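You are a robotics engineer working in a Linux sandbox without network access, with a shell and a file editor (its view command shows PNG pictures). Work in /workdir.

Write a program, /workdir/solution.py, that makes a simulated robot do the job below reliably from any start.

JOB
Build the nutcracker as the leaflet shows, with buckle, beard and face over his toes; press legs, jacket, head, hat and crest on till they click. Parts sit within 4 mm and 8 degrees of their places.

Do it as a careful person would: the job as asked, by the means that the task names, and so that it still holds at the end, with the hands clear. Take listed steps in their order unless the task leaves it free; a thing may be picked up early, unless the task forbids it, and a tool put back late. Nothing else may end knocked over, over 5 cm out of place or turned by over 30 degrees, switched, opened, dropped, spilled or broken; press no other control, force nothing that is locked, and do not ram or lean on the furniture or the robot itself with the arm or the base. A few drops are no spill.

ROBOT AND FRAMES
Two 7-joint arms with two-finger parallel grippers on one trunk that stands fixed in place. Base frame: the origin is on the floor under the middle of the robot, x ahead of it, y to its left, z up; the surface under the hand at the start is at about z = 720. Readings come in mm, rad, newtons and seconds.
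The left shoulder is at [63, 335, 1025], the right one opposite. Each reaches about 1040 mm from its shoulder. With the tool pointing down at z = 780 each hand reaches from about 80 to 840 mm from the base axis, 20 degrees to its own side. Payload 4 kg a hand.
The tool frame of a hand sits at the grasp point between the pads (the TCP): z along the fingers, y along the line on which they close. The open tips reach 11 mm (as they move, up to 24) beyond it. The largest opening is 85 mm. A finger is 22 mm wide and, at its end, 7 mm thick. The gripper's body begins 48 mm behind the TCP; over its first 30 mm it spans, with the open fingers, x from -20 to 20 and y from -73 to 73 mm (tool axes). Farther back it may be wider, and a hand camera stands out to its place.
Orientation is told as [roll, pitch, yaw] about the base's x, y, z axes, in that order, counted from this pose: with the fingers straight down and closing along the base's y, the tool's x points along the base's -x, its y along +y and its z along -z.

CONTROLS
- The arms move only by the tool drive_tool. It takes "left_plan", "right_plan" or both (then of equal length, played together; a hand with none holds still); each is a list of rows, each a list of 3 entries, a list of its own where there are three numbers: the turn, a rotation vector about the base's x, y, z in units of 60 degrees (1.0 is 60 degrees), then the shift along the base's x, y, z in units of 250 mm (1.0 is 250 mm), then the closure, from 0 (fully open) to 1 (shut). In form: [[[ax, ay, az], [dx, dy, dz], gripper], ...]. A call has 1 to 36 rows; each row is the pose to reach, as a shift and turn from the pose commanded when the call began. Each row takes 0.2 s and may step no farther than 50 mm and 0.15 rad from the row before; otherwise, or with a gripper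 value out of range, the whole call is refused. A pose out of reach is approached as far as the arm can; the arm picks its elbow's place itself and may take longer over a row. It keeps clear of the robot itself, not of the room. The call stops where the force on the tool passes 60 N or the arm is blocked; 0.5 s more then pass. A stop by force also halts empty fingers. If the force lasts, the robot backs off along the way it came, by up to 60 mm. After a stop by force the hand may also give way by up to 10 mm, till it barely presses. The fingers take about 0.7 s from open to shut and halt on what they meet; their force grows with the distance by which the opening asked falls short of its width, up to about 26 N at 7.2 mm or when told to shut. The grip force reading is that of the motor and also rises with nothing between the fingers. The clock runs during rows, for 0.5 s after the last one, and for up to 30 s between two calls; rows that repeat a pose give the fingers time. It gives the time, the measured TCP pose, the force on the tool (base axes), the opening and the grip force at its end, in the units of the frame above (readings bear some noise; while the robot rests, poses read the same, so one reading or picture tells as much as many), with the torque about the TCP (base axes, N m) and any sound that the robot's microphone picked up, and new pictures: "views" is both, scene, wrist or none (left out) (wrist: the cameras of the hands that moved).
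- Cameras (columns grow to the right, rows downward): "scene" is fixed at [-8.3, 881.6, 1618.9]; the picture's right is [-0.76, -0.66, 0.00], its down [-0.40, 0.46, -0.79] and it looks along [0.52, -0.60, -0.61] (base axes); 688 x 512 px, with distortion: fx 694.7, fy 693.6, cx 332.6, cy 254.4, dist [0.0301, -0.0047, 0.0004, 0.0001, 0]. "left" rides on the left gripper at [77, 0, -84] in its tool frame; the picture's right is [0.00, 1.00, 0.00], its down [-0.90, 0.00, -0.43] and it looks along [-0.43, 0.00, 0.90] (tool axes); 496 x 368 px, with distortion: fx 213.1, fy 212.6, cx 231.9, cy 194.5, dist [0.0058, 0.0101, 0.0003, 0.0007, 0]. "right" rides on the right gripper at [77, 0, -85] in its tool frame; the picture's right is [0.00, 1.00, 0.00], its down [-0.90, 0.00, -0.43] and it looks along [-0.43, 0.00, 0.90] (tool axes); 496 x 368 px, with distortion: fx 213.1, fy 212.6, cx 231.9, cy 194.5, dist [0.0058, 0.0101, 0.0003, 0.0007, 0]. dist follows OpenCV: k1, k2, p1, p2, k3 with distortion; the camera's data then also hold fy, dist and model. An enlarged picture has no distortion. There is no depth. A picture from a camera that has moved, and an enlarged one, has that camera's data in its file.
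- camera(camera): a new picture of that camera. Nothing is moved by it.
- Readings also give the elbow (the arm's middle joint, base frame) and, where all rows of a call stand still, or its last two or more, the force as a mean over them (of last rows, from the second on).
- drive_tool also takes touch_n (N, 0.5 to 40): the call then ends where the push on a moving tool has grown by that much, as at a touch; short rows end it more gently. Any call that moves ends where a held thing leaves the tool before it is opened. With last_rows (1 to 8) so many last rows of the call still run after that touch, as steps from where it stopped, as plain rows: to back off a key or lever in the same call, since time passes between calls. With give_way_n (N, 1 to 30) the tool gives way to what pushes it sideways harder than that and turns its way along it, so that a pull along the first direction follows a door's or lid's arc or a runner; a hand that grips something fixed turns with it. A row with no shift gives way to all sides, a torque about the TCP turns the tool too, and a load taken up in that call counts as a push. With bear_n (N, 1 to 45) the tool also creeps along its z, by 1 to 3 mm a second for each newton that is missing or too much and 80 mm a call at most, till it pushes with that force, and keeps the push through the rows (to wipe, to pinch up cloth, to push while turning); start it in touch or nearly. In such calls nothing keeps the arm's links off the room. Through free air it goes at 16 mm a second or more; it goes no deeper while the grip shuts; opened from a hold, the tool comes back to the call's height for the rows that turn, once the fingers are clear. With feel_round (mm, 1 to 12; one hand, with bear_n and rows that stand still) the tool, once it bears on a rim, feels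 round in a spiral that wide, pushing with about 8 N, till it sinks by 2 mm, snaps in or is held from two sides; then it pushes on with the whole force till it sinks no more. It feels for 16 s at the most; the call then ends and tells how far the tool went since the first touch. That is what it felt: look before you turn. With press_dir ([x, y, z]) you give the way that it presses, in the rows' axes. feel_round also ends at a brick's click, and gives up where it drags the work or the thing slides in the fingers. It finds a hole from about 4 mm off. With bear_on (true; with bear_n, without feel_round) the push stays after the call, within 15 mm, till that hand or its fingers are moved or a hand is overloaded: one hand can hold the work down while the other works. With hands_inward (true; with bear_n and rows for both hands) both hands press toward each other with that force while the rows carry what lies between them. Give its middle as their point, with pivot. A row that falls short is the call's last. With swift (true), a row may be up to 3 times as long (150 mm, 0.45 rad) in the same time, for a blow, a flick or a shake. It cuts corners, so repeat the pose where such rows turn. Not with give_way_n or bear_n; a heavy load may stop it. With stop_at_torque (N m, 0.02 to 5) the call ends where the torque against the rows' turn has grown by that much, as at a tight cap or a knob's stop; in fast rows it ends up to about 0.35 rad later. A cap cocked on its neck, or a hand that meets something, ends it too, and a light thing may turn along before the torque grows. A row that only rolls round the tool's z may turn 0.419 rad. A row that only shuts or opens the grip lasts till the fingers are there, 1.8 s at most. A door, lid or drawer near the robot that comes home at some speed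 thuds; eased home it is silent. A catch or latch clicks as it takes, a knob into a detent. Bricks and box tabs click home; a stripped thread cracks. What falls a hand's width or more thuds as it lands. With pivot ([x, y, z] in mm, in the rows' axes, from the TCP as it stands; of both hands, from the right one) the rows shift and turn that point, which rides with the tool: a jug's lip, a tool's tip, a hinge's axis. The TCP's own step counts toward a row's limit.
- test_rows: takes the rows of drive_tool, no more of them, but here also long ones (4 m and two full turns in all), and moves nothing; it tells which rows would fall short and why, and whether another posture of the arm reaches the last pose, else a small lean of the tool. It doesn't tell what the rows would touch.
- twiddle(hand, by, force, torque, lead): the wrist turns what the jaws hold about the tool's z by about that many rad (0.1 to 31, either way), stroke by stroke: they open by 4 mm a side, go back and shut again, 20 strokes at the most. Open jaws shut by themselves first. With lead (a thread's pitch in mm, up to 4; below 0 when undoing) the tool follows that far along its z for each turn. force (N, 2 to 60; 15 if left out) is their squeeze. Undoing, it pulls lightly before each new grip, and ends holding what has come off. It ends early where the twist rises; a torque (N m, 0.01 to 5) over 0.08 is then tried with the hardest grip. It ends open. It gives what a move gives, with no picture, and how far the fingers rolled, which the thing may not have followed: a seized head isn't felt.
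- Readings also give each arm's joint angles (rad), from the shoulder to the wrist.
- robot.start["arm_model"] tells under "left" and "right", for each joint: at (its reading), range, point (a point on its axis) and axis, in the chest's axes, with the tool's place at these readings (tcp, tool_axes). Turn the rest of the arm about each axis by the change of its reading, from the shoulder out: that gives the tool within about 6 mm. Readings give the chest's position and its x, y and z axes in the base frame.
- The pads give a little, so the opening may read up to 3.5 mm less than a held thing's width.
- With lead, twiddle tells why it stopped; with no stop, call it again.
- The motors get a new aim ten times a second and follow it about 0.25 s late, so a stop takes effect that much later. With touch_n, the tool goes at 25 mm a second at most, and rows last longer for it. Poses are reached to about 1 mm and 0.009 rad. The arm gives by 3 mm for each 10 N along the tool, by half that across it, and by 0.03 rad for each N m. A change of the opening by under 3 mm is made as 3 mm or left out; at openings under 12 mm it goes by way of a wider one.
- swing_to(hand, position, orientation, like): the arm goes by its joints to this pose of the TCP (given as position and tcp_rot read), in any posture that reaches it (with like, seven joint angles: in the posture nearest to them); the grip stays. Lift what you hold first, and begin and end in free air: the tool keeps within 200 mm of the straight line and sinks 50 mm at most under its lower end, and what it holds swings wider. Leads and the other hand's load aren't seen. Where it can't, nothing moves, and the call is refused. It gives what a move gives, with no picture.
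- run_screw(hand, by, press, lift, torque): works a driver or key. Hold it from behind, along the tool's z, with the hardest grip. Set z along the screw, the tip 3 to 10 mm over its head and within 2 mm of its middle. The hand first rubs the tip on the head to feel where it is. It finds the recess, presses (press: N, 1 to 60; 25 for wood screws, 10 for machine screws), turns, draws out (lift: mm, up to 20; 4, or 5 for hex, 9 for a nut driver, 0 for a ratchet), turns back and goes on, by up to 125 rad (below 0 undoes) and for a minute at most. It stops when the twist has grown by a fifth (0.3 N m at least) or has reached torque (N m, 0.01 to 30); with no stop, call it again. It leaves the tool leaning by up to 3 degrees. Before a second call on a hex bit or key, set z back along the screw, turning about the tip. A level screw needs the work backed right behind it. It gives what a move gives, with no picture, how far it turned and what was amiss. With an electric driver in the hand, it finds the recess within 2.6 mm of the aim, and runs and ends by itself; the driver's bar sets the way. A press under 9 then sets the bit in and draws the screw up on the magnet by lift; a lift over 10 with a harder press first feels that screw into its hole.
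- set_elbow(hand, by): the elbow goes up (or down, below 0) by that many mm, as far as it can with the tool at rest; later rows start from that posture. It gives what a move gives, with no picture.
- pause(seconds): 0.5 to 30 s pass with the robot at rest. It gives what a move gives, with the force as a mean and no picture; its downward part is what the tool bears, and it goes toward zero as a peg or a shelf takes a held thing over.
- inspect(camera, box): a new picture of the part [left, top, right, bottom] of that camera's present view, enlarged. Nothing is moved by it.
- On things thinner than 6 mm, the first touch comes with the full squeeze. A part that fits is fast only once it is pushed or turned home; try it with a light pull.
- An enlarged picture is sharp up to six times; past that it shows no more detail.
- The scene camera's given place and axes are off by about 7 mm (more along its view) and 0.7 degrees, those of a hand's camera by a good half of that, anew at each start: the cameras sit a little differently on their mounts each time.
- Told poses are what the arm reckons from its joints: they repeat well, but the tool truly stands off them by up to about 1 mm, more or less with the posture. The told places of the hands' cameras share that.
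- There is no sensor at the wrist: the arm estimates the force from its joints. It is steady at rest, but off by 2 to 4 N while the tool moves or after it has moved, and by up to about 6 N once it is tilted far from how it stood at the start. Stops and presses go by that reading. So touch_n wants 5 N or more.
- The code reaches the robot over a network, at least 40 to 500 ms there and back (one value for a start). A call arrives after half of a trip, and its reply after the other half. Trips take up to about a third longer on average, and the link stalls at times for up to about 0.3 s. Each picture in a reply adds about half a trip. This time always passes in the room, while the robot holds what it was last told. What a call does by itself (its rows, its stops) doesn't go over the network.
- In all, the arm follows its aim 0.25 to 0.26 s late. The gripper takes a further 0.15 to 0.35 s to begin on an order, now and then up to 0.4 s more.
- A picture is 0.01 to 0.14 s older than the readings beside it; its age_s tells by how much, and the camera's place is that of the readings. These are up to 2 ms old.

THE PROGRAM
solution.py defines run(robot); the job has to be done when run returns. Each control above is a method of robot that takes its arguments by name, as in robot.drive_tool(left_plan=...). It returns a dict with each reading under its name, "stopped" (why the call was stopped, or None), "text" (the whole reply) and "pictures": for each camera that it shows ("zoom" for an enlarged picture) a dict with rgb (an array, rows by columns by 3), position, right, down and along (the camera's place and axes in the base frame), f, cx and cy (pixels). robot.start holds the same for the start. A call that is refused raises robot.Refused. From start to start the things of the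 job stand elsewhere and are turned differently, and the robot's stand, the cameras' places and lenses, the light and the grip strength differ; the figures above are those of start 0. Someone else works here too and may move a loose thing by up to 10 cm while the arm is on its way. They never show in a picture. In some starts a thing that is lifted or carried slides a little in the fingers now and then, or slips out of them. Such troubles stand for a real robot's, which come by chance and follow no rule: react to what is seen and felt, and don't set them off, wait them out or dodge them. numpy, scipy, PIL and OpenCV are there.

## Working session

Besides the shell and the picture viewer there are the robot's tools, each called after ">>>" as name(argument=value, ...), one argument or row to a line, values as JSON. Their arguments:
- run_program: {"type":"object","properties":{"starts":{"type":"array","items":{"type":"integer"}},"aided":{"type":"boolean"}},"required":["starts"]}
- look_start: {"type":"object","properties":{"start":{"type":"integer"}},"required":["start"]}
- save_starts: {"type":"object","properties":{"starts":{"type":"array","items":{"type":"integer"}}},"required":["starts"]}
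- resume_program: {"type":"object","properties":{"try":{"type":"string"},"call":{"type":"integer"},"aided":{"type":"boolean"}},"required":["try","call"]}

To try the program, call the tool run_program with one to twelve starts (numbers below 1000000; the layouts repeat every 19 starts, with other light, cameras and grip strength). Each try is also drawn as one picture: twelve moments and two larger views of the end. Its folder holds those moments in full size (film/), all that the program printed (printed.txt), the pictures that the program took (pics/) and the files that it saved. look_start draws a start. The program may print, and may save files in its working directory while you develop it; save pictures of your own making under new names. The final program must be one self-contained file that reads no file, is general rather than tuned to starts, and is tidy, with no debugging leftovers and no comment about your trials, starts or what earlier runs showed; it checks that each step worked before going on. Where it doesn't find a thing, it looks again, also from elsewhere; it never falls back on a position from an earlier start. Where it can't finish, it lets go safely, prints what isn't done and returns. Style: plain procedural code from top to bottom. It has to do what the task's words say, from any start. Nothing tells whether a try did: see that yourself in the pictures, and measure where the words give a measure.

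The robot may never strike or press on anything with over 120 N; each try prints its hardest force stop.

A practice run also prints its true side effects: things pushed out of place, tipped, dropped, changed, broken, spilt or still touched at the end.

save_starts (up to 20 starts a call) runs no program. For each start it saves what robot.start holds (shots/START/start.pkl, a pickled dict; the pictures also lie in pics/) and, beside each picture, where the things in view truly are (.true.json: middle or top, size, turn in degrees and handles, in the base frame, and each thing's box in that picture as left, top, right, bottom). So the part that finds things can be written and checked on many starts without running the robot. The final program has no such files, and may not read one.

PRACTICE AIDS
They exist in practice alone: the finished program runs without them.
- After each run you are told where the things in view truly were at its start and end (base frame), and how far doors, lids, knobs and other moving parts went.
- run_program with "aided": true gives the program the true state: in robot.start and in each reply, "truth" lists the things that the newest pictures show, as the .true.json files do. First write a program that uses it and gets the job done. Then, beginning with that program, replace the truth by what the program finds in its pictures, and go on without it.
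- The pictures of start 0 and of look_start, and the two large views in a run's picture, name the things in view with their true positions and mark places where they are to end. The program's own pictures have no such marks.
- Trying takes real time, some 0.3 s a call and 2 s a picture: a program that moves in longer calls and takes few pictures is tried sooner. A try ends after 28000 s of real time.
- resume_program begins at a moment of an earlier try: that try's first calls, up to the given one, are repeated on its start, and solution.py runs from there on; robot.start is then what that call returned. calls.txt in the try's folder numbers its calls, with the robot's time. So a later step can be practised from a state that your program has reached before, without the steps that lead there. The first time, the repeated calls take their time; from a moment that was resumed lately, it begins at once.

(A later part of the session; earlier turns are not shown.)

```bash
cd /workdir && cat src/f_steps.py
```

```text
# ---------------------------------------------------------------- the steps of the leaflet

LEG_PLACES = [shift(14.5, 0, 24), shift(-14.5, 0, 24)]
ARM_PLACES = [shift(32.8, 0, 189), shift(-32.8, 0, 189) @ turn('z', 180)]
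STEPS = {       # part: its places on the plinth, what carries it, how far it slides on, whether it clicks
    'leg 1': (LEG_PLACES, ['plinth'], 13, True),
    'leg 2': (LEG_PLACES, ['plinth'], 13, True),
    'skirt': ([shift(0, 0, 92)], ['leg 1', 'leg 2'], 11, False),
    'belt': ([shift(0, 0, 120)], ['skirt'], 23, False),
    'jacket': ([shift(0, 0, 131)], ['skirt', 'belt'], 12, True),
    'arm 1': (ARM_PLACES, ['jacket'], 12.5, False),
    'arm 2': (ARM_PLACES, ['jacket'], 12.5, False),
    'head': ([shift(0, 0, 197)], ['jacket'], 11, True),
    'hat': ([shift(0, 0, 239)], ['head'], 11, True),
    'crest': ([shift(0, 0, 279)], ['hat'], 9, True),
    'staff': ([shift(-47, -28, 6.5)], ['plinth'], 17.5, False),
}


def hover(name):
    """How far above its place a part is held before it goes on."""
    return STEPS[name][2] + (20 if name == 'staff' else 7)


def free_places(name):
    return [place for place in STEPS[name][0] if all(apart(place, taken)[0] > 1 for taken in JOB.placed.values())]


def backed_off(hand, pose, rise=0):
    """The two poses by which the open hand comes to this one or leaves it, the farther first."""
    away = unit(rise * UP - pose[:3, 2])
    return within_reach(hand, shift(65 * away) @ pose), shift(28 * away) @ pose


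def draw_back(hand):
    """Takes the open hand away from a part: back along its fingers, or upward where that leaves more room."""
    now, cloud = tool(hand), obstacles()
    ways = [backed_off(hand, now, rise) for rise in (0, 0.5, 1.5, 10)]
    ways = [np.array([*between(now, near, step=7), *between(near, far, step=19), far]) for far, near in ways]
    drive(hand, max(ways, key=lambda poses: clearance(hand, poses[:6], hand.opening, cloud).clip(max=6).sum().round()))


def let_go(hand, rest):
    """Opens the fingers, leaving the part at this pose."""
    JOB.poses[hand.load], hand.load = rest, None
    fingers(hand, opening_for(hand.width))
    draw_back(hand)


def find_again(hand, name, left_at):
    """Waits for a part to come to rest, then looks where it had been, and all over if it isn't there."""
    JOB.fallen.add(name)
    JOB.reply = JOB.robot.pause(seconds=2)
    if apart(left_at, JOB.poses[name])[0] > 150 or not look_at_part(hand, name, True):
        JOB.poses[name] = shift(*left_at[:2, 3], JOB.table)
        search_for(name)


def lose(hand):
    """Finds a part that has slipped out: on the figure if it fell over its place, or else on the table."""
    name, hand.load = hand.load, None
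    print(f'The {name} slipped out of the {hand.name} hand.')
    JOB.fallen.add(name)
    picked_up, left_at = JOB.poses[name], tool(hand) @ hand.hold
    draw_back(hand)
    for place in free_places(name):
        place = JOB.poses['plinth'] @ place
        if norm((left_at - place)[:2, 3]) < 45 and look_on_figure(hand, name, place):
            return
    JOB.poses[name] = picked_up
    fingers(hand, 85)
    find_again(hand, name, left_at)


def take(name, move):
    """Grips the part and lifts it. Returns early, to have the move planned anew, where things aren't as planned."""
    hand, model = move.hand, model_of(name)
    middle = shift(model.middle * UP)
    grip, planned = move.grip, move.start
    grasp, JOB.poses[name] = planned @ grip, planned
    hand.opening = opening_for(move.width)
    if faceless(name, apply(grip, hand.mount[:3, 3])) and stand_to_see(hand, name, planned, [(0, -1, 1.2)]):
        if not look_at_part(hand, name, True):
            return search_for(name)
    far, near = backed_off(hand, grasp)
    if not travel(hand, far, then=[near, grasp, shift(28 * UP) @ grasp]):
        return JOB.shunned.append((hand, grasp))
    if not look_at_part(hand, name, True):
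        JOB.fallen.add(name)
        return search_for(name)
    moved, swung = apart(JOB.poses[name] @ middle, planned @ middle)
    grasp = JOB.poses[name] @ grip
    if moved > 8 or swung > 8 or np.isinf(tightness(hand, grasp, move.width, obstacles(name)) + effort(hand, grasp)):
        return
    seen, near = JOB.poses[name], backed_off(hand, grasp)[1]
    if (drive(hand, [*between(tool(hand), near, step=5), *between(near, grasp, step=4), grasp], touch_n=10)
            and look_at_part(hand, name, False) and apart(JOB.poses[name] @ middle, seen @ middle)[0] < 3):
        settle(hand, JOB.poses[name] @ grip)
        if move.width - 7 < fingers(hand, 0) < move.width + 4:
            return lift(hand, name, grip, move.lean)
        fingers(hand, opening_for(move.width))
    JOB.shunned.append((hand, grasp))
    drive(hand, [*between(tool(hand), near, step=10), *between(near, far), far])


def lift(hand, name, grip, lean):
    hand.load, hand.width = name, float(reading(hand, 'finger_gap'))
    hand.hold = inverse(tool(hand)) @ JOB.poses[name]
    hand.hold[1, 3] = inverse(grip)[1, 3] + (hand.hold[1, :3] - inverse(grip)[1, :3]) @ -grip[:3, 3]
    slide(hand, shift(28 * UP) @ tool(hand), step=6)
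    if not look_at_load(hand, lean) and not still_held(hand):
        lose(hand)


def holds_steady(hand):
    """Measures the held part anew. Tells whether it sits about as before; puts it aside if it can't be made out."""
    before = hand.hold
    if look_at_load(hand):
        return max(apart(hand.hold, before)) < 4
    start_over(hand)
    return False


def lower(hand, rest):
    """Lowers the held part till it touches, and leaves it there."""
    touch_down(hand, shift(-1.5 * UP) @ rest @ inverse(hand.hold))
    if still_held(hand):
        let_go(hand, rest)


def put_aside(hand):
    """Lays the held part on a free spot, turned as it is or else on its side. Tells whether the hand is rid of it."""
    name, held = hand.load, tool(hand) @ hand.hold
    model, cloud = model_of(name), obstacles(name)
    rests = [shift(-np.r_[apply(held, model.middle)[:2], apply(held, model.corners)[:, 2].min()]) @ held][name == 'staff':]
    rests += lying(kind_of(name), roll_of(DOWN @ hand.hold))[:1]
    for rest, yaw, spot in product(rests, (0, 45, -45, 90, -90, 135, -135, 180), free_spots(name, cloud)):
        rest = shift(spot) @ turn('z', yaw) @ rest
        pose = rest @ inverse(hand.hold)
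        if (hand.load and effort(hand, pose) + tightness(hand, shift(3 * UP) @ pose, hand.width, cloud) < 9
                and travel(hand, shift(40 * UP) @ pose, then=[pose])):
            lower(hand, rest)
    return hand.load is None


def start_over(hand):
    """Puts the held part aside and finds it there, so that it can be taken anew. Tells whether it did."""
    name = hand.load
    if not still_held(hand) or not put_aside(hand):
        return False
    left_at = JOB.poses[name]
    under = shift(*apply(left_at, model_of(name).middle * UP)[:2], JOB.table)
    rests = [turned_like(left_at, pose, ALIKE.get(kind_of(name), 360)) for pose in resting_poses(name)]
    JOB.poses[name] = under @ min(rests, key=lambda pose: norm(((pose - left_at)[:3, :3] * [1, 1, 3]).ravel()))
    find_again(hand, name, left_at)
    return True


def set_down(hand, rest):
    """Puts the held part down on the table, to be taken anew."""
    pose = rest @ inverse(hand.hold)
    if not travel(hand, shift(25 * UP) @ pose, then=[pose]):
        JOB.shunned.append((hand, pose))
    elif holds_steady(hand):
        slide(hand, shift(10 * UP) @ rest @ inverse(hand.hold))
        lower(hand, rest)


def lookout(hand, above, carriers):
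    """A pose near this one above the carriers from which the camera sees their top well."""
    points = np.vstack([apply(JOB.poses[name], model_of(name).skin[::10]) for name in carriers])
    target = above @ hand.hold
    points = points[np.argsort(norm(points - target[:3, 3]))[:80]]
    aside = unit(above[:3, 0] * [1, 1, 0] + 1e-3 * above[:3, 2])
    poses = [within_reach(hand, shift(up * UP - across * aside) @ above @ shift(0, 0, -back))
             for up in (18, 40, 65, 90) for across in (0, 35, 70) for back in (0, 50)]
    rooms = clearance(hand, np.array(poses), hand.width, obstacles(hand.load), True)
    costs = []
    for pose, room in zip(poses, rooms):
        hand.lens.pose = pose @ hand.mount
        eye = hand.lens.pose[:3, 3]
        others = [name for name in JOB.poses if name != hand.load]
        covered = hidden(blockers(hand, pose, points.mean(0), 30, others), points, eye) | ~in_picture(hand.lens, points)
        steep = unit(eye - points.mean(0))[2]
        costs.append(3 * covered.mean() + norm(eye - points.mean(0)) / 250 - steep + apart(pose, above)[0] / 400
                     + 1.5 * near_edge(pose @ hand.hold)
                     + 10 * (room < (1 if pose is poses[0] else 12)) + 10 * (not in_reach(posture(hand, pose))))
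    return poses[np.argmin(costs)] if min(costs) < 9 else above


def measure_figure(hand, place, carriers):
    """Measures the figure, then the parts that carry this place. Gives the place's pose, or None if they have gone."""
    plinth, whole = JOB.poses['plinth'], with_riders('plinth', JOB.placed)
    part = merged([(model_of(name), JOB.placed.get(name, np.eye(4))) for name in carriers])
    view = snap(hand, apply(plinth, part.corners), 25, without=['plinth', *JOB.placed])
    guesses = [plinth @ turn('z', yaw) for yaw in (0, -3, 3, -6, 6)]
    fit = locate(whole, view, guesses, (9, 9, 0), 1.5, (4, 4, 0.7, 0.15, 0.15, 2), keep=3)
    if fit.quality < LIKELY:
        return None
    set_pose('plinth', fit.pose)
    view.blockers = blockers(hand, tool(hand), apply(fit.pose, part.middle), 40, carriers)
    return refine(part, fit.pose, view, np.eye(3), np.array([0.7, 0.7, 0.4, 0.3, 0.3, 1]), 1.2) @ place


def find_tip(hand, top):
    """Rests the staff on the plinth beside its hole, to learn just where its tip is under the fingers."""
    sides = np.array([tool(hand) @ shift(0, side, 0) for side in (8, -8)])
    rooms = [clearance(hand, shift(-down * UP) @ sides, hand.width, obstacles('staff')) for down in (0, 20)]
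    slide(hand, sides[np.minimum(*rooms).argmax()])
    touch_down(hand, shift(-32 * UP) @ tool(hand))
    held = tool(hand) @ hand.hold
    foot = look_at_tip(hand, np.r_[held[:2, 3], top])
    lean = np.cross(held[:3, 2], unit(apply(held, 80 * UP) - foot))
    hand.hold = inverse(tool(hand)) @ frame(spin(lean) @ held[:3, :3], foot)
    slide(hand, shift(5 * UP) @ tool(hand))


def put_on(hand, name, place):
    """Slides the held part onto its place, presses it home and lets go. Gives 'on', 'blocked' or None."""
    _, carriers, depth, clicks = STEPS[name]
    seat = JOB.poses['plinth'] @ place @ inverse(hand.hold)
    rise = shift(hover(name) * UP)
    if not travel(hand, lookout(hand, rise @ seat, carriers), then=[rise @ seat, seat]):
        return JOB.shunned.append((hand, seat))
    if not holds_steady(hand):
        return None
    target = measure_figure(hand, place, carriers)
    if target is None:
        JOB.shunned.append((hand, seat))
        return search_for('plinth')
    seat = target @ inverse(hand.hold)
    if not travel(hand, rise @ seat, then=[seat]):
        return JOB.shunned.append((hand, seat))
    if not holds_steady(hand):
        return None
    if name == 'staff':
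        find_tip(hand, target[2, 3] + depth)
    seat = target @ inverse(hand.hold)
    mouth = apply(hand.hold, np.array([-13.3, 0, -12]) if kind_of(name) == 'arm' else np.zeros(3))
    settle(hand, shift((depth + 4) * UP) @ seat, mouth)

    def to_go():
        return tool(hand)[2, 3] - seat[2, 3]

    JOB.clicked = False
    touch_down(hand, shift(-(to_go() + 1) * UP) @ tool(hand))
    if name == 'staff' and to_go() > depth - 3:
        press(hand, 9, [tool(hand)] * 2, feel_round=4)
    if to_go() > 2:
        start = tool(hand)
        wiggle = [shift(1.5 * np.cos(a), 1.5 * np.sin(a), 0) @ about(apply(start, mouth), turn('z', 4 * np.sin(a / 2))) @ start
                  for a in np.arange(1, 13) * np.pi / 3]
        press(hand, 9, wiggle + [start] * 2)
    if not still_held(hand):
        return None
    if to_go() > min(depth - 4, 8) and not JOB.clicked:
        slide(hand, rise @ seat, step=6)
        return 'blocked'
    for force in (22, 32) if clicks else ():
        if not JOB.clicked and to_go() > -4:
            press(hand, force, [tool(hand)] * 8)
    let_go(hand, target)
    return 'on'


def put_finger(name, spot, tilts, stroke=np.zeros(3), beside=False):
    """Lowers shut fingers to this spot on or beside a part, with room for the stroke. Gives the hand that got there."""
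    poses = np.array([shift(spot) @ turn('z', heading) @ turn('y', -tilt) @ turn('z', roll) @ DOWN @ shift(0, 0, -tip(0))
                      for heading, tilt in [(0, 0), *product((-90, -45, 0, 45, 90), tilts)] for roll in range(0, 360, 15)])
    leaning = (1 + poses[:, 2, 2]) / (1 - np.cos(np.radians(max(tilts))))
    clouds, options = [obstacles(None if beside else name), obstacles(name), obstacles(name)], []
    for hand in HANDS.values():
        costs = effort(hand, poses) + 2 * leaning
        for share, cloud in zip((0, 0.5, 1), clouds):
            left = costs < 9
            costs[left] += 9 * ramp(clearance(hand, shift(share * stroke) @ poses[left], 0, cloud), 5, 0.5) ** 2
        options += [(cost, hand, pose) for cost, pose in zip(costs, poses) if cost < 9]
    for _, hand, pose in sorted(options, key=lambda option: option[0])[:6]:
        fingers(hand, 0)
        if travel(hand, shift(15 * UP) @ pose, then=[pose, shift(stroke) @ pose]):
            touch_down(hand, pose if beside else shift(-5 * UP) @ pose)
            return hand


def lift_finger(hand):
    slide(hand, within_reach(hand, shift(35 * UP) @ tool(hand)), step=10)


def nudges(name):
    """Strokes that take a part toward the open, the best first: from beside it, or failing that from its top."""
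    points = apply(JOB.poses[name], model_of(name).skin)
    centre, cloud, solids, options = points.mean(0), obstacles(name), solids_besides(name), []
    top = np.r_[centre[:2], points[norm((points - centre)[:, :2]) < 8, 2].max()]
    low = np.r_[centre[:2], min(centre[2], points[:, 2].min() + 14)]
    for heading in range(0, 360, 15):
        way, side = turn('z', heading)[:3, :2].T
        rear = np.min((points - centre) @ way, where=np.abs((points - centre) @ side) < 11, initial=0)
        before, after = [cloud.tree.query(spot + np.outer((15, 60, 120), UP))[0].mean()
                         - 2 * max(0, 610 - spot[0]) - 0.7 * max(0, spot[0] - 750) for spot in (centre, centre + 45 * way)]
        rubbing = max(inside(solids, points[::5] + far * way + 2 * UP).mean() for far in (15, 30, 45))
        gain = after - before - 100 * rubbing
        if gain > 0 and rubbing < 0.1:
            options += [(gain + 50, low + (rear - 15) * way, 55 * way, True), (gain, top - 3 * way, 45 * way, False)]
    return [option[1:] for option in sorted(options, key=lambda option: -option[0])]


def nudge_clear(name):
    """Pushes a part that no grip reaches out of its corner, and finds it again. Tells whether it did."""
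    for spot, stroke, beside in nudges(name):
        if hand := put_finger(name, spot, (20, 40), stroke, beside):
            rows = between(tool(hand), shift(stroke) @ tool(hand), step=4)
            if beside:
                drive(hand, rows, touch_n=10)
            else:
                press(hand, 7, rows)
            lift_finger(hand)
            JOB.poses[name] = shift(0.8 * stroke) @ JOB.poses[name]
            draw_back(hand)
            find_again(hand, name, JOB.poses[name])
            return True
    return False


def push_down(name, force):
    """Presses on the top of a part with shut fingers. Gives the hand that did."""
    spot = apply(JOB.poses[name], np.array([-8 * (kind_of(name) == 'arm'), 0, model_of(name).corners[:, 2].max()]))
    if hand := put_finger(name, spot, (10, 20)):
        press(hand, force, [tool(hand)] * 8)
        lift_finger(hand)
        fingers(hand, 85)
    return hand


def make_sure(hand, name, place):
    """Looks at a part that has been let go, and presses on it till it is home. Tells whether it is."""
    clicks, wanted = STEPS[name][3], JOB.poses['plinth'] @ place
    for force in (25, 35, 45, 0) if clicks else (10, 15, 0):
        seen = look_at_place(hand, name, wanted)
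        JOB.poses[name] = seen.pose if seen else wanted
        if not seen or not force or name in ('belt', 'staff') or (JOB.clicked if clicks else seen.high < 1.8):
            break
        hand = push_down(name, force) or hand
    right = bool(seen) and seen.right
    if clicks and JOB.clicked != right:
        print(f'The {name} has clicked on but seems out of place.' if JOB.clicked else f'The {name} gave no click.')
    return right or (clicks and JOB.clicked)


def fit_part(name):
    """Takes the part to its place, by as many moves and tries as that needs."""
    options = [(place, copy) for place in free_places(name) for copy in turned_copies(name, place)]
    JOB.shunned, JOB.cramped, blocks, pushes, searches = [], False, 0, 0, 0
    for _ in range(40):
        hand = next((hand for hand in HANDS.values() if hand.load), None)
        if hand and not still_held(hand):
            lose(hand)
            continue
        move = plan(name, [JOB.poses['plinth'] @ copy for _, copy in options], hand)
        cornered = hand is None and (move is None or len(JOB.shunned) > 3) and (JOB.cramped or name in JOB.fallen)
        if cornered and pushes < 6 and nudge_clear(name):
            JOB.shunned, JOB.cramped, pushes = [], False, pushes + 1
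        elif move is None:
            if JOB.cramped and hand and start_over(hand):
                JOB.cramped = False
            elif JOB.shunned or not JOB.cramped:
                JOB.shunned, JOB.cramped = [], True
            elif hand is None and searches < 2:
                search_for(name)
                searches += 1
            else:
                raise GiveUp(f'no grip takes the {name} to its place')
        elif hand is None:
            take(name, move)
        elif move.goal is None:
            set_down(hand, move.end)
        else:
            place, copy = options[move.goal]
            outcome = put_on(hand, name, copy)
            place = place @ turn('y', HANG * (kind_of(name) == 'arm'))
            blocks += outcome == 'blocked'
            if outcome == 'blocked' and name == 'skirt':
                hand.hold = hand.hold @ turn('z', 90)       # its two holes can't be seen from above
            if outcome == 'blocked' and blocks % 3 == 0:
                start_over(hand)
            if outcome == 'on' and make_sure(hand, name, place):
                JOB.placed[name] = place
                JOB.poses[name] = JOB.poses['plinth'] @ place
                return
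    raise GiveUp(f'the {name} would not go on')


def get_bearings():
    survey(['leaflet', 'board', 'plinth'])
    JOB.table = np.mean([calibrate(hand) for hand in list(HANDS.values())[::-1]])
    survey(['leaflet', 'board', *LOOSE])
    JOB.top = table_top()


def look_over():
    """The parts that a last look doesn't find in their places; the crest stands for all that is under it."""
    hands = sorted(HANDS.values(), key=lambda hand: norm(reading(hand, 'position') - JOB.poses['plinth'][:3, 3]))
    return [name for name in ('crest', 'arm 1', 'arm 2')
            if not any((seen := look_at_place(hand, name, JOB.poses[name])) and seen.right for hand in hands)]


def run(robot):
    begin(robot)
    try:
        get_bearings()
        for name in STEPS:
            fit_part(name)
        amiss = look_over()
        print(f'All parts are on, but these seem out of place: {", ".join(amiss)}.' if amiss else 'The nutcracker is built.')
    except (GiveUp, robot.Refused) as reason:
        print(f'Stopped: {reason}. Not done: {", ".join(name for name in STEPS if name not in JOB.placed) or "the last look"}.')
    for hand in sorted(HANDS.values(), key=lambda hand: hand.load is None):
        try:
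            if hand.load and still_held(hand) and not put_aside(hand):
                print(f'There is no safe place to leave the {hand.load}.')
            park(hand)
        except (GiveUp, robot.Refused) as reason:
            print(f'Stopped: {reason}.')
```

```bash
cd /workdir && cat src/a_shapes.py; sed -n '/^def evidence/,$p' src/b_vision.py
```

```text
"""Builds the nutcracker: finds each part with the hand cameras, plans a grip for it and presses it on.

Lengths are in mm. A pose is a 4x4 matrix. A part's z is its upright axis and its front is -y.
"""
from contextlib import suppress
from itertools import product
from types import SimpleNamespace as Bag

import cv2
import numpy as np
from scipy.ndimage import maximum_filter, minimum_filter
from scipy.optimize import least_squares
from scipy.spatial import ConvexHull, Delaunay, cKDTree
from scipy.spatial.transform import Rotation as Rot

UP = np.array([0.0, 0.0, 1.0])
COLOURS = ['red', 'gold', 'wood', 'skin', 'blue', 'green', 'white', 'black']


# ---------------------------------------------------------------- poses

def norm(v):
    return np.linalg.norm(v, axis=-1)


def unit(v):
    return v / np.maximum(norm(v), 1e-9)[..., None]


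def ramp(value, low, high):
    return np.clip((value - low) / (high - low), 0, 1)


def frame(rot=np.eye(3), at=(0, 0, 0)):
    pose = np.eye(4)
    pose[:3, :3], pose[:3, 3] = rot, at
    return pose


def shift(*by):
    return frame(at=np.ravel(by))


def turn(axis, degrees):
    return frame(Rot.from_euler(axis, degrees, degrees=True).as_matrix())


def levelled(pose):
    return shift(pose[:3, 3]) @ turn('z', np.degrees(np.arctan2(pose[1, 0], pose[0, 0])))


def spin(vector):
    return Rot.from_rotvec(vector).as_matrix()


def rotvec(rot):
    return Rot.from_matrix(rot).as_rotvec()


def inverse(pose):
    return np.linalg.inv(pose)


def apply(pose, points):
    return points @ pose[:3, :3].T + pose[:3, 3]


def apart(a, b):
    """Distance and angle (degrees) between two poses."""
    return norm(a[:3, 3] - b[:3, 3]), np.degrees(norm(rotvec(a[:3, :3] @ b[:3, :3].T)))


# ---------------------------------------------------------------- shapes of the things

def turned(colour, *profile, at=(0, 0), sides=24, arc=None, oval=1.0):
    """A round piece, from rows of (radius, height)."""
    a = np.radians(np.linspace(*arc, sides) if arc else np.arange(sides) * 360 / sides)
    return colour, np.array([np.c_[at[0] + r * np.cos(a), at[1] + oval * r * np.sin(a), np.full(sides, z)]
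                             for r, z in profile])


def squared(colour, *profile, at=(0, 0)):
    """A four-sided piece, from rows of (half width, half depth, height[, shift along y])."""
    return colour, np.array([[(at[0] + i * x, at[1] + sum(off) + j * y, z)
                              for i, j in ((1, -1), (1, 1), (-1, 1), (-1, -1))] for x, y, z, *off in profile], float)


def painted(radius, corners):
    """An outline on a round piece, from corners given as (degrees from the front, height)."""
    a, z = np.hstack(np.linspace(corners, np.roll(corners, -1, 0), 1 + 16 // len(corners), endpoint=False)).reshape(-1, 2).T
    return 'paint', np.c_[radius * np.sin(np.radians(a)), -radius * np.cos(np.radians(a)), z][None]


def pair(make, x):
    return [make(x), make(-x)]


SHAPES = {
    'leaflet': [squared('white', (210, 1.5, 0, 1.5), (210, 1.5, 265, 154.5)),
                squared('white', (210, 94, 0, 99), (210, 94, 3, 99))],
    'board': [squared('wood', (85, 115, 0), (85, 115, 20.5)),
              squared('wood', (28, 11.2, 20.5), (28, 11.2, 109.5), at=(0, 75))],
    'plinth': [squared('green', (65, 47, 0), (65, 47, 23), (64, 46, 24)),
               turned('hole', (5.5, 24), at=(-47, -28), sides=12),
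               *pair(lambda x: turned('wood', (4, 24), (4, 35.8), (2.8, 37), at=(x, 0), sides=12), 14.5),
               *pair(lambda x: turned('black', (9.5, 24), (8.7, 28.6), (6.7, 32.7), (3.6, 35.2), (0.5, 36.2),
                                      at=(x, -24), sides=16, oval=1.16), 14.5)],
    'leg': [turned('black', (11.8, 0), (11.8, 6), (10.7, 13), (12.1, 36.6)),
            turned('gold', (13, 36.6), (13, 41), (11.6, 42)), turned('white', (11.6, 42), (12.6, 68)),
            turned('wood', (4, 68), (4, 77.5), (2.6, 79), sides=12), turned('hole', (5.3, 0), sides=12)],
    'skirt': [turned('gold', (29, 0), (29, 4.9), sides=32), turned('red', (29, 4.9), (28.6, 11), (25.1, 28), sides=32),
              squared('wood', (9, 9, 28), (9, 9, 49.5), (7.5, 7.5, 51))],
    'belt': [turned('black', (25.2, 0), (26, 0.8), (26, 10.2), (25.2, 11), sides=32),
             squared('hole', (9.3, 9.3, 11)), squared('hole', (10.3, 10.3, 0)),
             squared('gold', (7.9, 1.4, 0.5), (7.9, 1.4, 10.5), at=(0, -26.8))],
    'jacket': [turned('red', (24, 0), (25, 1), (28, 57), (27, 58), sides=32), turned('gold', (12.5, 58), (12.5, 66)),
               squared('wood', (7, 7, 66), (7, 7, 75.5), (5.5, 5.5, 77)), squared('hole', (10.4, 10.4, 0)),
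               *pair(lambda x: squared('hole', (5.3, 6.3, 58), at=(x, 0)), 19.5),
               squared('red', (5, 3.6, 3, 38.5), (5, 3.6, 52, 29.4)),
               squared('white', (1, 3.3, 28.4, -26.8), (11, 3.3, 43.8, -28.8), (11, 3.3, 63.9, -28.8))],
    'arm': [squared('gold', (18.4, 10.4, 0), (18.9, 10.9, 1), (18.9, 10.9, 4.2), (18.6, 10.6, 5.2), (17.9, 9.9, 5.9),
                    (16.9, 8.9, 6.2)),
            squared('wood', (3, 4, -12.5), (4, 5, -11.5), (4, 5, 0), at=(-13.3, 0)),
            turned('gold', (10.6, -7.4), (10.6, 0), at=(7.7, 0), sides=20),
            turned('red', (9.15, -53), (10.4, -7.4), at=(7.7, 0), sides=20),
            turned('gold', (9.25, -60.5), (9.25, -53), at=(7.7, 0), sides=20),
            turned('white', (0.5, -76.3), (7.75, -72), (8.6, -66.3), (6.3, -60.5), at=(7.7, 0), sides=16)],
    'head': [turned('white', (27.2, 2), (27.2, 21), (24.2, 40.7), sides=20, arc=(-15, 195)),
             turned('skin', (22.6, 0), (23.6, 1), (24, 41), (23, 42), sides=32),
             squared('skin', (3.6, 5.5, 18, -25.5), (1.5, 2, 31, -22)),
             turned('wood', (6, 42), (6, 51.5), (4.5, 53), sides=16), squared('hole', (8.3, 8.3, 0)),
             painted(23.7, [(-22, 2.9), (22, 2.9), (22, 9.8), (-22, 9.8)]),
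             *pair(lambda x: painted(23.8, [(42.5 * x, 19.4), (20 * x, 17.4), (9 * x, 17.3), (9 * x, 13.2), (27.5 * x, 12.8)]), 1),
             *pair(lambda x: painted(23.9, [(x + 5.8 * np.cos(a), 27.6 + 2.9 * np.sin(a)) for a in np.arange(17) * 0.37]), 23)],
    'hat': [turned('gold', (26, 0), (26, 7.6), sides=32), turned('blue', (26, 7.6), (25, 8.9), (27.4, 34.7), sides=32),
            turned('gold', (27.4, 34.7), (28.1, 38.9), sides=32), turned('blue', (28.1, 38.9), (27, 40), sides=32),
            turned('wood', (3.5, 40), (3.5, 47.8), (2.3, 49), sides=12), turned('hole', (7.2, 0), sides=16)],
    'crest': [turned('gold', (9, 0), (9, 9.4), (6.35, 12.3), (9, 15.7), (9.5, 20.4), (6.9, 25.2), (1.7, 28.3), sides=20),
              turned('hole', (4.9, 0), sides=12)],
    'staff': [turned('white', (4.4, 0), (4.4, 137), sides=16),
              turned('gold', (6.9, 137), (6.9, 150), (4.1, 152), (9, 157.5), (9, 164), (3, 171), sides=16)],
    'tip': [turned('white', (3.7, 0), (4.4, 0.7), (4.4, 6), sides=16)],
}


def build(pieces, spacing):
    """Turns pieces into convex solids (for sight lines), points on their edges and coloured points on their skin."""
    solids, edges, skin = [], [], []
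    for colour, rings in pieces:
        count, sides = rings.shape[:2]
        after = np.roll(rings, -1, 1)
        if colour in ('hole', 'paint'):
            outs = unit(rings[0] * [1, 1, 0]) if colour == 'paint' else [UP if rings[0, 0, 2] > 0 else -UP] * sides
            edges += [(a, b, out, out, True) for a, b, out in zip(rings[0], after[0], outs)]
            continue
        faces = unit(np.cross(after[1:] - rings[:-1], rings[1:] - after[:-1]))
        around = np.concatenate([np.tile(-UP, (1, sides, 1)), faces, np.tile(UP, (1, sides, 1))])
        for i, j in np.ndindex(count, sides):
            edges.append((rings[i, j], after[i, j], around[i, j], around[i + 1, j], around[i, j] @ around[i + 1, j] < 0.85))
        for i, j in np.ndindex(count - 1, sides):
            edges.append((rings[i, j], rings[i + 1, j], faces[i, j - 1], faces[i, j], sides == 4))
        for i in range(count - 1):
            normals = np.vstack([faces[i], -UP, UP])
            solids.append(np.c_[normals, np.sum(normals * np.vstack([rings[i], rings[i, 0], rings[i + 1, 0]]), 1)])
        middles = np.repeat(rings[[0, -1]].mean(1, keepdims=True), sides, 1)
        low = np.concatenate([middles[:1], rings])
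        high = np.concatenate([rings, middles[1:]])
        corners = np.array([low, np.roll(low, -1, 1), np.roll(high, -1, 1), high]).reshape(4, -1, 3)
        for a, b, c in (corners[[0, 1, 2]], corners[[0, 2, 3]]):
            area = norm(np.cross(b - a, c - a)) / 2
            skin.append(np.c_[a, b, c, around.reshape(-1, 3), area, np.full(len(a), COLOURS.index(colour))])
    rows = []
    for a, b, left, right, sharp in edges:
        steps = int(norm(b - a) / spacing * 1.5 + 0.75)
        rows += [np.r_[a + (b - a) * (i + 0.5) / steps, unit(b - a), left, right, sharp] for i in range(steps)]
    rows, skin = np.array(rows), np.vstack(skin)
    area = np.cumsum(skin[:, 12])
    marks = np.arange(0.5, area[-1] / spacing ** 2)
    skin = skin[np.searchsorted(area, marks * spacing ** 2)]
    u, v = np.sqrt(marks * 0.7548777 % 1)[:, None], (marks * 0.5698403 % 1)[:, None]
    points = (1 - u) * skin[:, :3] + u * (1 - v) * skin[:, 3:6] + u * v * skin[:, 6:9]
    outer = ~inside(solids, points + 0.3 * skin[:, 9:12])
    corners = np.vstack([rings.reshape(-1, 3) for _, rings in pieces])
    return Bag(solids=solids, edge=rows[:, :3], along=rows[:, 3:6], left=rows[:, 6:9], right=rows[:, 9:12],
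               sharp=rows[:, 12] > 0, skin=points[outer], normal=skin[outer, 9:12], colour=skin[outer, 13].astype(int),
               corners=corners, middle=(corners.min(0) + corners.max(0)) / 2,
               radius=norm(corners.max(0) - corners.min(0)) / 2)


def inside(solids, points):
    return np.any([(points @ planes[:, :3].T < planes[:, 3]).all(1) for planes in solids], 0)


def hidden(solids, points, eye):
    """Which of the points have one of the solids between them and the eye."""
    rays = unit(eye - points)
    start = points + 0.4 * rays
    out = np.zeros(len(points), bool)
    for planes in solids:
        rate = rays @ planes[:, :3].T
        meet = (planes[:, 3] - 0.03 - start @ planes[:, :3].T) / np.where(np.abs(rate) < 1e-9, 1e-9, rate)
        enter = np.where(rate < 0, meet, 0).max(1).clip(0)
        out |= enter < np.minimum(np.where(rate >= 0, meet, 1e4).min(1), norm(eye - points))
    return out


SPACING = {'leaflet': 12, 'board': 5, 'plinth': 3, 'crest': 1.3, 'tip': 1}
MODELS = {kind: build(pieces, SPACING.get(kind, 2)) for kind, pieces in SHAPES.items()}
FACE = build(SHAPES['head'][2:3] + SHAPES['head'][5:], 1)       # the nose and the paint
FACE.solids = MODELS['head'].solids
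def evidence(model, pose, view):
    """Sums of (edges met, edges in sight, colours met, colours in sight)."""
    seen, sums = visible(model, pose, view, 1500), np.array([0, 1, 0, 1.0])
    if len(seen.edge) >= 12:
        near = max(0.6 / pixel_size(view, apply(pose, model.middle)), 1.2)
        offset, clear, _ = match_edges(view, seen, pose, near)
        sums[:2] = seen.length @ (clear * ramp(np.abs(offset), 1.6 * near, 0.6 * near)), seen.length.sum()
    if len(seen.skin) >= 12:
        pixels = project(view, apply(pose, seen.skin))[0]
        like = np.c_[sample(view.like[..., :4], pixels), sample(view.like[..., 4:], pixels)]
        sums[2:] = seen.area @ like[np.arange(len(like)), seen.colour], seen.area.sum()
    return sums


def ranking(sums, chance=0.3, colours=1):
    """Scores rows of evidence against each other, so that explaining more of the picture than by chance counts."""
    return ((sums[:, 0] - chance * sums[:, 1]) / sums[:, 1].max()
            + colours * (sums[:, 2] - 0.35 * sums[:, 3]) / sums[:, 3].max())


def coarse_maps(view, shrink):
    """Small pictures: edge strength in 8 directions, then likeness to each colour, inside a neutral border."""
    size = tuple(np.maximum(view.size * shrink, 8).astype(int).tolist())
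    small = cv2.resize(view.tone, size, interpolation=cv2.INTER_AREA)
    gx, gy = cv2.Sobel(small, -1, 1, 0) / 8, cv2.Sobel(small, -1, 0, 1) / 8
    xx, xy, yy = (gx * gx).sum(2), (gx * gy).sum(2), (gy * gy).sum(2)
    strength, angle = ramp(np.sqrt(xx + yy), 1.5, 12) ** 0.7, np.arctan2(2 * xy, xx - yy)
    maps = [cv2.dilate(np.float32(strength * np.cos(angle - k * np.pi / 4).clip(0) ** 2), np.ones((2, 2))) for k in range(8)]
    maps = [cv2.GaussianBlur(m, (0, 0), 0.7) for m in maps]
    maps += [cv2.resize(like, size, interpolation=cv2.INTER_AREA) for like in cv2.split(view.like)]
    return np.pad(np.array(maps), ((0, 0), (1, 1), (1, 1)), constant_values=0.3), np.array(size)


def best_shifts(model, view, guesses, span, step, axes=None):
    """Slides each guess along the axes; gives its best pose and a rough score for each, the most promising first."""
    counts = [np.arange(-(reach // step), reach // step + 1) * step for reach in span]
    offsets = np.stack(np.meshgrid(*counts), -1).reshape(-1, 3) @ (np.eye(3) if axes is None else axes).T
    maps, size = coarse_maps(view, min(1, pixel_size(view, apply(guesses[0], model.middle)) / (0.6 * step)))
    slides = np.float32(offsets @ view.pose[:3, :3])
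    poses, sums = [], []
    for guess in guesses:
        seen = visible(model, guess, view, 220, whole=True)
        normal = edge_normals(view, seen, guess)[3]
        layer = np.r_[np.round(np.arctan2(normal[:, 1], normal[:, 0]) * 8 / np.pi).astype(int) % 8, 8 + seen.colour]
        local = np.float32(project(view, apply(guess, np.vstack([seen.edge, seen.skin])))[1])
        scale = np.float32(view.f) / np.maximum(local[:, 2, None] + slides[:, 2], 1)
        u, v = [np.clip(((local[:, k, None] + slides[:, k]) * scale + np.float32(view.centre[k] + 0.5))
                        * np.float32(size[k] / view.size[k]) + 1, 0, size[k] + 1).astype(int) for k in (0, 1)]
        values = maps[layer[:, None], v, u]
        edges, colours = seen.length @ values[:len(normal)], seen.area @ values[len(normal):]
        best = np.argmax(edges / (seen.length.sum() + 1) + colours / (seen.area.sum() + 1))
        poses.append(shift(offsets[best]) @ guess)
        sums.append([edges[best], seen.length.sum(), colours[best], seen.area.sum()])
    sums = np.array(sums) + 1e-6
    return [(poses[i], sums[i, 0] / sums[i, 1] + sums[i, 2] / sums[i, 3]) for i in np.argsort(-ranking(sums))]


def locate(model, view, guesses, span, step, slack, axes=None, tries=3, keep=1):
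    """The pose near one of the guesses that best explains the picture, with its quality (0 to 1).

    Span tells how far to search along each of the axes. With no axes the thing rests on a level top: then x runs
    along a lying thing, which is free to roll about it. So many first guesses as keep tells are also tried in place.
    """
    starts = []
    for pose, _ in best_shifts(model, view, guesses, span, step, axes):
        if len(starts) < tries and all(apart(pose, other)[1] > 3 * tries for other in starts):
            starts.append(pose)
    fits = []
    for pose in guesses[:keep] + starts:
        own_axes, own_slack = axes, np.array(slack, float)
        if axes is None:
            own_axes = turn('z', np.degrees(np.arctan2(pose[1, 2], pose[0, 2])))[:3, :3]
            own_slack[3] = 20 if abs(pose[2, 2]) < 0.7 else slack[3]
        fits.append(refine(model, pose, view, own_axes, own_slack, 1.5 * step))
    sums = np.array([evidence(model, pose, view) for pose in fits])
    best = (ranking(sums) + 0.02 * (np.arange(len(fits)) == 0)).argmax()
    edges, colours = sums[best, 0] / sums[best, 1], sums[best, 2] / sums[best, 3]
    return Bag(pose=fits[best], quality=edges ** 0.6 * max(colours, ramp(edges, 0.7, 1)) ** 0.4)
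```

```bash
cd /workdir && cat dev/t_tip.py; echo ------; cat dev/t_spin.py; echo -----; cat dev/wrap.py; echo ----; cat dev/hk.sh /tmp/one.py
```

```text
import sys,re; sys.path.insert(0,'/workdir/dev')
from replay import *
def mk(L):
    T=build([turned('white', (2.9, 0), (4.4, 1.5), (4.4, L), sides=16)],0.7)
    low=T.edge[:,2]<L-0.5
    for k in ('along','left','right','sharp','edge'): setattr(T,k,getattr(T,k)[low])
    return T
LONG=[mk(10),mk(15),mk(40)]
ims=[];qs=[]
for log in sorted(glob.glob('/workdir/runs/0[2-9]*/log.txt')):
    run=log.split('/')[-2]; run=run[:3]+'_'+run[9:]
    for l in open(log):
        m=re.search(r'locate f(\d+) p(\d+) tip q',l)
        if not m: continue
        try: f=load(run,int(m.group(1)))
        except Exception as e: continue
        g=f.guesses[0]; out=[]
        fits=[max((locate(mod,f.view,[g@shift(far,0,0)],(4,1.5,0),*f.a[1:],keep=0) for far in range(-24,25,8)),key=lambda x:x.quality) for mod in LONG[:2]]+[locate(LONG[2],f.view,f.guesses,*f.a)]
        d=[apply(inverse(g),x.pose[:3,3])[0] for x in fits]
        flag=np.ptp(d)>1.2 or fits[1].quality<0.8
        if flag or '-a' in sys.argv: print(run,m.group(1),' '.join(f'{a:5.1f}/q{x.quality:.2f}' for a,x in zip(d,fits)))
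        if flag:
            im=overlay(LONG[1],fits[1].pose,f.view).copy(); cv2.putText(im,f'{run} {m.group(1)}',(4,22),0,0.8,(0,255,255),2); ims.append(cv2.resize(im,(298,221)))
        else: qs.append([x.quality for x in fits])
print(len(ims),np.percentile(qs,[0,10,50],axis=0).round(2).tolist())
ims=ims[:25]
ims+=[np.zeros_like(ims[0])]*(-len(ims)%5)
cv2.imwrite('/tmp/a.png',np.vstack([np.hstack(ims[i:i+5]) for i in range(0,len(ims),5)]))
------
"""In-hand looks: does a scan about the part's own axis find the true yaw?"""
import sys,re,collections; sys.path.insert(0,'/workdir/dev')
from replay import *
WORD=dict(skirt='skirt',belt='belt',jacket='jacket',head='head')
rows=[]
for log in sorted(sum((glob.glob(f'/workdir/runs/{p}/log.txt') for p in sys.argv[2:]),[])):
    run=log.split('/')[-2]; run=run[:3]+'_'+run[9:]; L=open(log).read().split('\n'); n=collections.Counter()
    for i,l in enumerate(L):
        if 'look_at_load True' not in l: continue
        j=i-1
        m=re.search(r'locate f(\d+) p(\d+) (skirt|belt|jacket|head) q(\S+)',L[j])
        if not m: continue
        while (m2:=re.search(r'locate f(\d+) p%s (\w+) q(\S+)'%m.group(2),L[j-1])): j-=1
        cands=[re.search(r'locate f(\d+) p(\d+) (\w+) q(\S+)',x) for x in L[j:i]]; best=cands[0]
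        for c in cands[1:]:
            if float(c.group(4))>float(best.group(4))+0.06: best=c
        kind=m.group(3); n[kind]+=1
        if n[kind]>9: continue
        f=load(run,int(best.group(1))); t=[t for t in f.truth or [] if t['name'].endswith(kind)]
        if not t or t[0]['tilt']>15 or f.r.pose[2,2]<0.9: continue
        step=ALIKE.get(kind,360); err=((np.degrees(np.arctan2(f.r.pose[1,0],f.r.pose[0,0]))-t[0]['yaw'])+step/2)%step-step/2
        angles=np.arange(-24,25,2)
        whole=np.array([evidence(f.model,f.r.pose@turn('z',a),f.view) for a in angles])
        face=np.array([evidence(FACE,f.r.pose@turn('z',a),f.view) for a in angles]) if kind=='head' else None
        rows.append((run,int(best.group(1)),kind,err,whole,face))
pickle.dump(rows,open(sys.argv[1],'wb'))
-----


# ================= development only: logging =================
import pickle as _pk, time as _tm, os as _os, sys as _sys
np.set_printoptions(precision=1, suppress=True, linewidth=200)
_N = Bag(call=0, pic=0, fit=0, depth=0, t0=_tm.process_time())
def _d(T):
    if T[2, 2] > 0.7: r = Rot.from_matrix(T[:3, :3]).as_euler('xyz', degrees=True)
    else: r = Rot.from_matrix(T[:3, :3]).as_euler('ZYZ', degrees=True)
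    return f"{T[:3, 3]}{'' if T[2, 2] > 0.7 else 'zyz'}{r}"
def _log(*a): print(f"[{_N.call} t{JOB.reply.get('time', 0):.0f} c{_tm.process_time() - _N.t0:.0f}]" + ' ' * _N.depth, *a, flush=True)
class _Rec:
    def __init__(self, robot): self.r = robot; self.start = robot.start; self.Refused = robot.Refused
    def __getattr__(self, k):
        def call(**kw):
            _N.call += 1
            try: r = getattr(self.r, k)(**kw)
            except self.Refused as e:
                _log('REFUSED', k, e); raise
            if k == 'inspect':
                _N.pic += 1
                _pk.dump(r['pictures']['zoom'], open(f'p{_N.pic:03d}.pkl', 'wb'))
                _N.truth = r.get('truth')
                if _N.truth is not None: _pk.dump(r['truth'], open(f't{_N.pic:03d}.pkl', 'wb'))
            elif k == 'test_rows':
                if 'every row is in reach' not in r['text']: _log('test:', r['text'][:260].replace('\n', ' / '))
            else:
                h = kw.get('hand') or ('right' if 'right_plan' in kw else 'left')
                ex = [l for l in r['text'].split('\n') if l and not l.startswith(('left_', 'right_', 'chest', 'time', 'left joints', 'right joints', 'truth'))]
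                o = {a: b for a, b in kw.items() if 'plan' not in a and a not in ('press_dir', 'swift')}
                _log('.', k[:5], h[0], len(kw.get(h + '_plan', [])), o or '', np.array(r[h + '_position']), 'F', np.array(r[h + '_force']), 'gap', r[h + '_finger_gap'], 'j', np.array(r[h + '_joint angles']), ex or '')
            return r
        return call
def _trace(name, show):
    f = globals()[name]
    def g(*a, **k):
        if show is None: _log('>', name, *[x.name if hasattr(x, 'side') else x for x in a if isinstance(x, (str, bool, int, float)) or hasattr(x, 'side')])
        _N.depth += 1
        try: r = f(*a, **k)
        finally: _N.depth -= 1
        if show is not None: _log('=', name, show(r, *a, **k))
        elif r is not None: _log('<', name, r)
        return r
    globals()[name] = g
def _overlay(model, pose, view):
    im = (255 * (view.rgb / 255) ** 0.8).astype(np.uint8)
    for u, v in project(view, apply(pose, visible(model, pose, view, 900).edge))[0]: cv2.circle(im, (int(u + .5), int(v + .5)), 0, (0, 255, 0), 1)
    return im
_WORD = dict(leaflet='leaflet', board='board', plinth='plinth', leg='leg', skirt='skirt', belt='belt', jacket='jacket', arm='arm', head='head', hat='tall hat', crest='crest', staff='staff')
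def _err(kind, pose):
    kind = kind.rstrip('+')
    if not getattr(_N, 'truth', None) or kind not in _WORD: return ''
    c = apply(pose, MODELS[kind].middle)
    ts = [t for t in _N.truth if t['name'].endswith(_WORD[kind])]
    if not ts: return 'ERR unseen'
    t = min(ts, key=lambda t: norm(c - t['centre']))
    yaw = (np.degrees(np.arctan2(pose[1, 0], pose[0, 0])) - t['yaw'] + 180) % 360 - 180
    step = ALIKE.get(kind, 360); yaw = (yaw + step / 2) % step - step / 2
    return f"ERR {c - t['centre']} yaw {yaw:.0f} tilt {np.degrees(np.arccos(pose[2, 2].clip(-1, 1))):.0f}/{t['tilt']}"
def _show_locate(r, model, view, guesses, *a, **k):
    _N.fit += 1; e = evidence(model, r.pose, view)
    kind = getattr(model, 'tag', None) or next((n for n, m in MODELS.items() if m is model), 'figure')
    im = _overlay(model, r.pose, view); cv2.putText(im, f'{_N.fit} p{_N.pic} {kind} {r.quality:.2f}', (4, 18), 0, 0.6, (255, 255, 0), 2)
    cv2.imwrite(f'f{_N.fit:03d}.jpg', im[..., ::-1])
    _pk.dump((kind, dict(JOB.placed), _N.pic, view.pose, view.blockers, view.gain if hasattr(view, 'gain') else None, guesses, a, k, r), open(f'f{_N.fit:03d}.pkl', 'wb'))
    return f'f{_N.fit} p{_N.pic} {kind} q{r.quality:.2f} e{e[0] / e[1]:.2f} c{e[2] / e[3]:.2f} n{len(guesses)} {_d(r.pose)} {_err(kind, r.pose)}'
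_with_riders = with_riders
def with_riders(name, riders):
    m = _with_riders(name, riders); m.tag = name + '+'; return m
_view_of = view_of
def view_of(picture, eye_error, gain):
    v = _view_of(picture, eye_error, gain); v.gain = gain; return v
_trace('locate', _show_locate)
_trace('solve_eye', lambda r, hand, shots, marks: f"{len(shots)} res {r:.2f} eye {hand.eye_error[:3, 3]} {np.degrees(rotvec(hand.eye_error[:3, :3])).round(2).tolist()} plinth {_d(JOB.poses['plinth'])}")
_trace('plan', lambda r, name, goals, holder=None: r and f"{name} {r.hand.name} w{r.width:.1f} lean{r.lean} tilt {np.degrees(np.arccos(-(r.start@r.grip)[2, 2].clip(-1, 1))):.0f} at {(r.start@r.grip)[:3, 3]} goal {r.goal} end {_d(r.end)}")
_trace('look_at_load', lambda r, hand, lean=0: f"{r} hold {_d(DOWN @ hand.hold)}")
_trace('look_at_tip', lambda r, hand, e: f'p{_N.pic} {r} exp {e} d {r - e}')
_trace('measure_figure', lambda r, *a: r is not None and _d(r))
_trace('look_at_place', lambda r, *a: r and f'{_d(r.pose)} high {r.high:.1f} right {r.right}')
_trace('travel', lambda r, hand, goal, *a, **k: f"{r} {hand.name}")
for _n in 'fit_part take set_down put_on lose search_for find calibrate park make_sure look_at_part push_down put_aside holds_steady nudge_clear look_on_figure'.split(): _trace(_n, None)
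_fit_part = fit_part
def fit_part(name):
    if name in JOB.placed: return
    _pk.dump((_N.call, {k: v for k, v in vars(JOB).items() if k not in ('robot', 'reply', 'grips', 'shunned')}, {h: {k: v for k, v in vars(x).items() if k != 'lens'} for h, x in HANDS.items()}), open(f"state_{name.replace(' ', '')}.pkl", 'wb'))
    return _fit_part(name)
_run = _main = run
def run(robot):
    _stdout = _sys.stdout; _N.robot = robot
    _sys.stdout = open('log.txt', 'w')
    try:
        if _os.path.exists('/workdir/dev/hook.py'):
            exec(open('/workdir/dev/hook.py').read(), globals())
        _run(_Rec(robot))
    finally:
        _sys.stdout.close(); _sys.stdout = _stdout
        print(''.join(l for l in open('log.txt') if not l.startswith('['))[-600:])
----
#!/bin/sh
# usage: dev/hk.sh 020_start15 staff [extra.py]
cd /workdir
(echo "STATE='/workdir/runs/$1/state_$2.pkl'"; cat dev/resume_hook.py; [ -n "$3" ] && cat $3) > dev/hook.py
python3 -c "import pickle,sys;sys.path.insert(0,'.');import main;print('call',pickle.load(open('runs/$1/state_$2.pkl','rb'))[0])"
_fp = fit_part
def fit_part(name):
    if name in JOB.placed: return
    JOB.fallen.add(name)
    _fp(name)
    raise GiveUp('one part only')
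```

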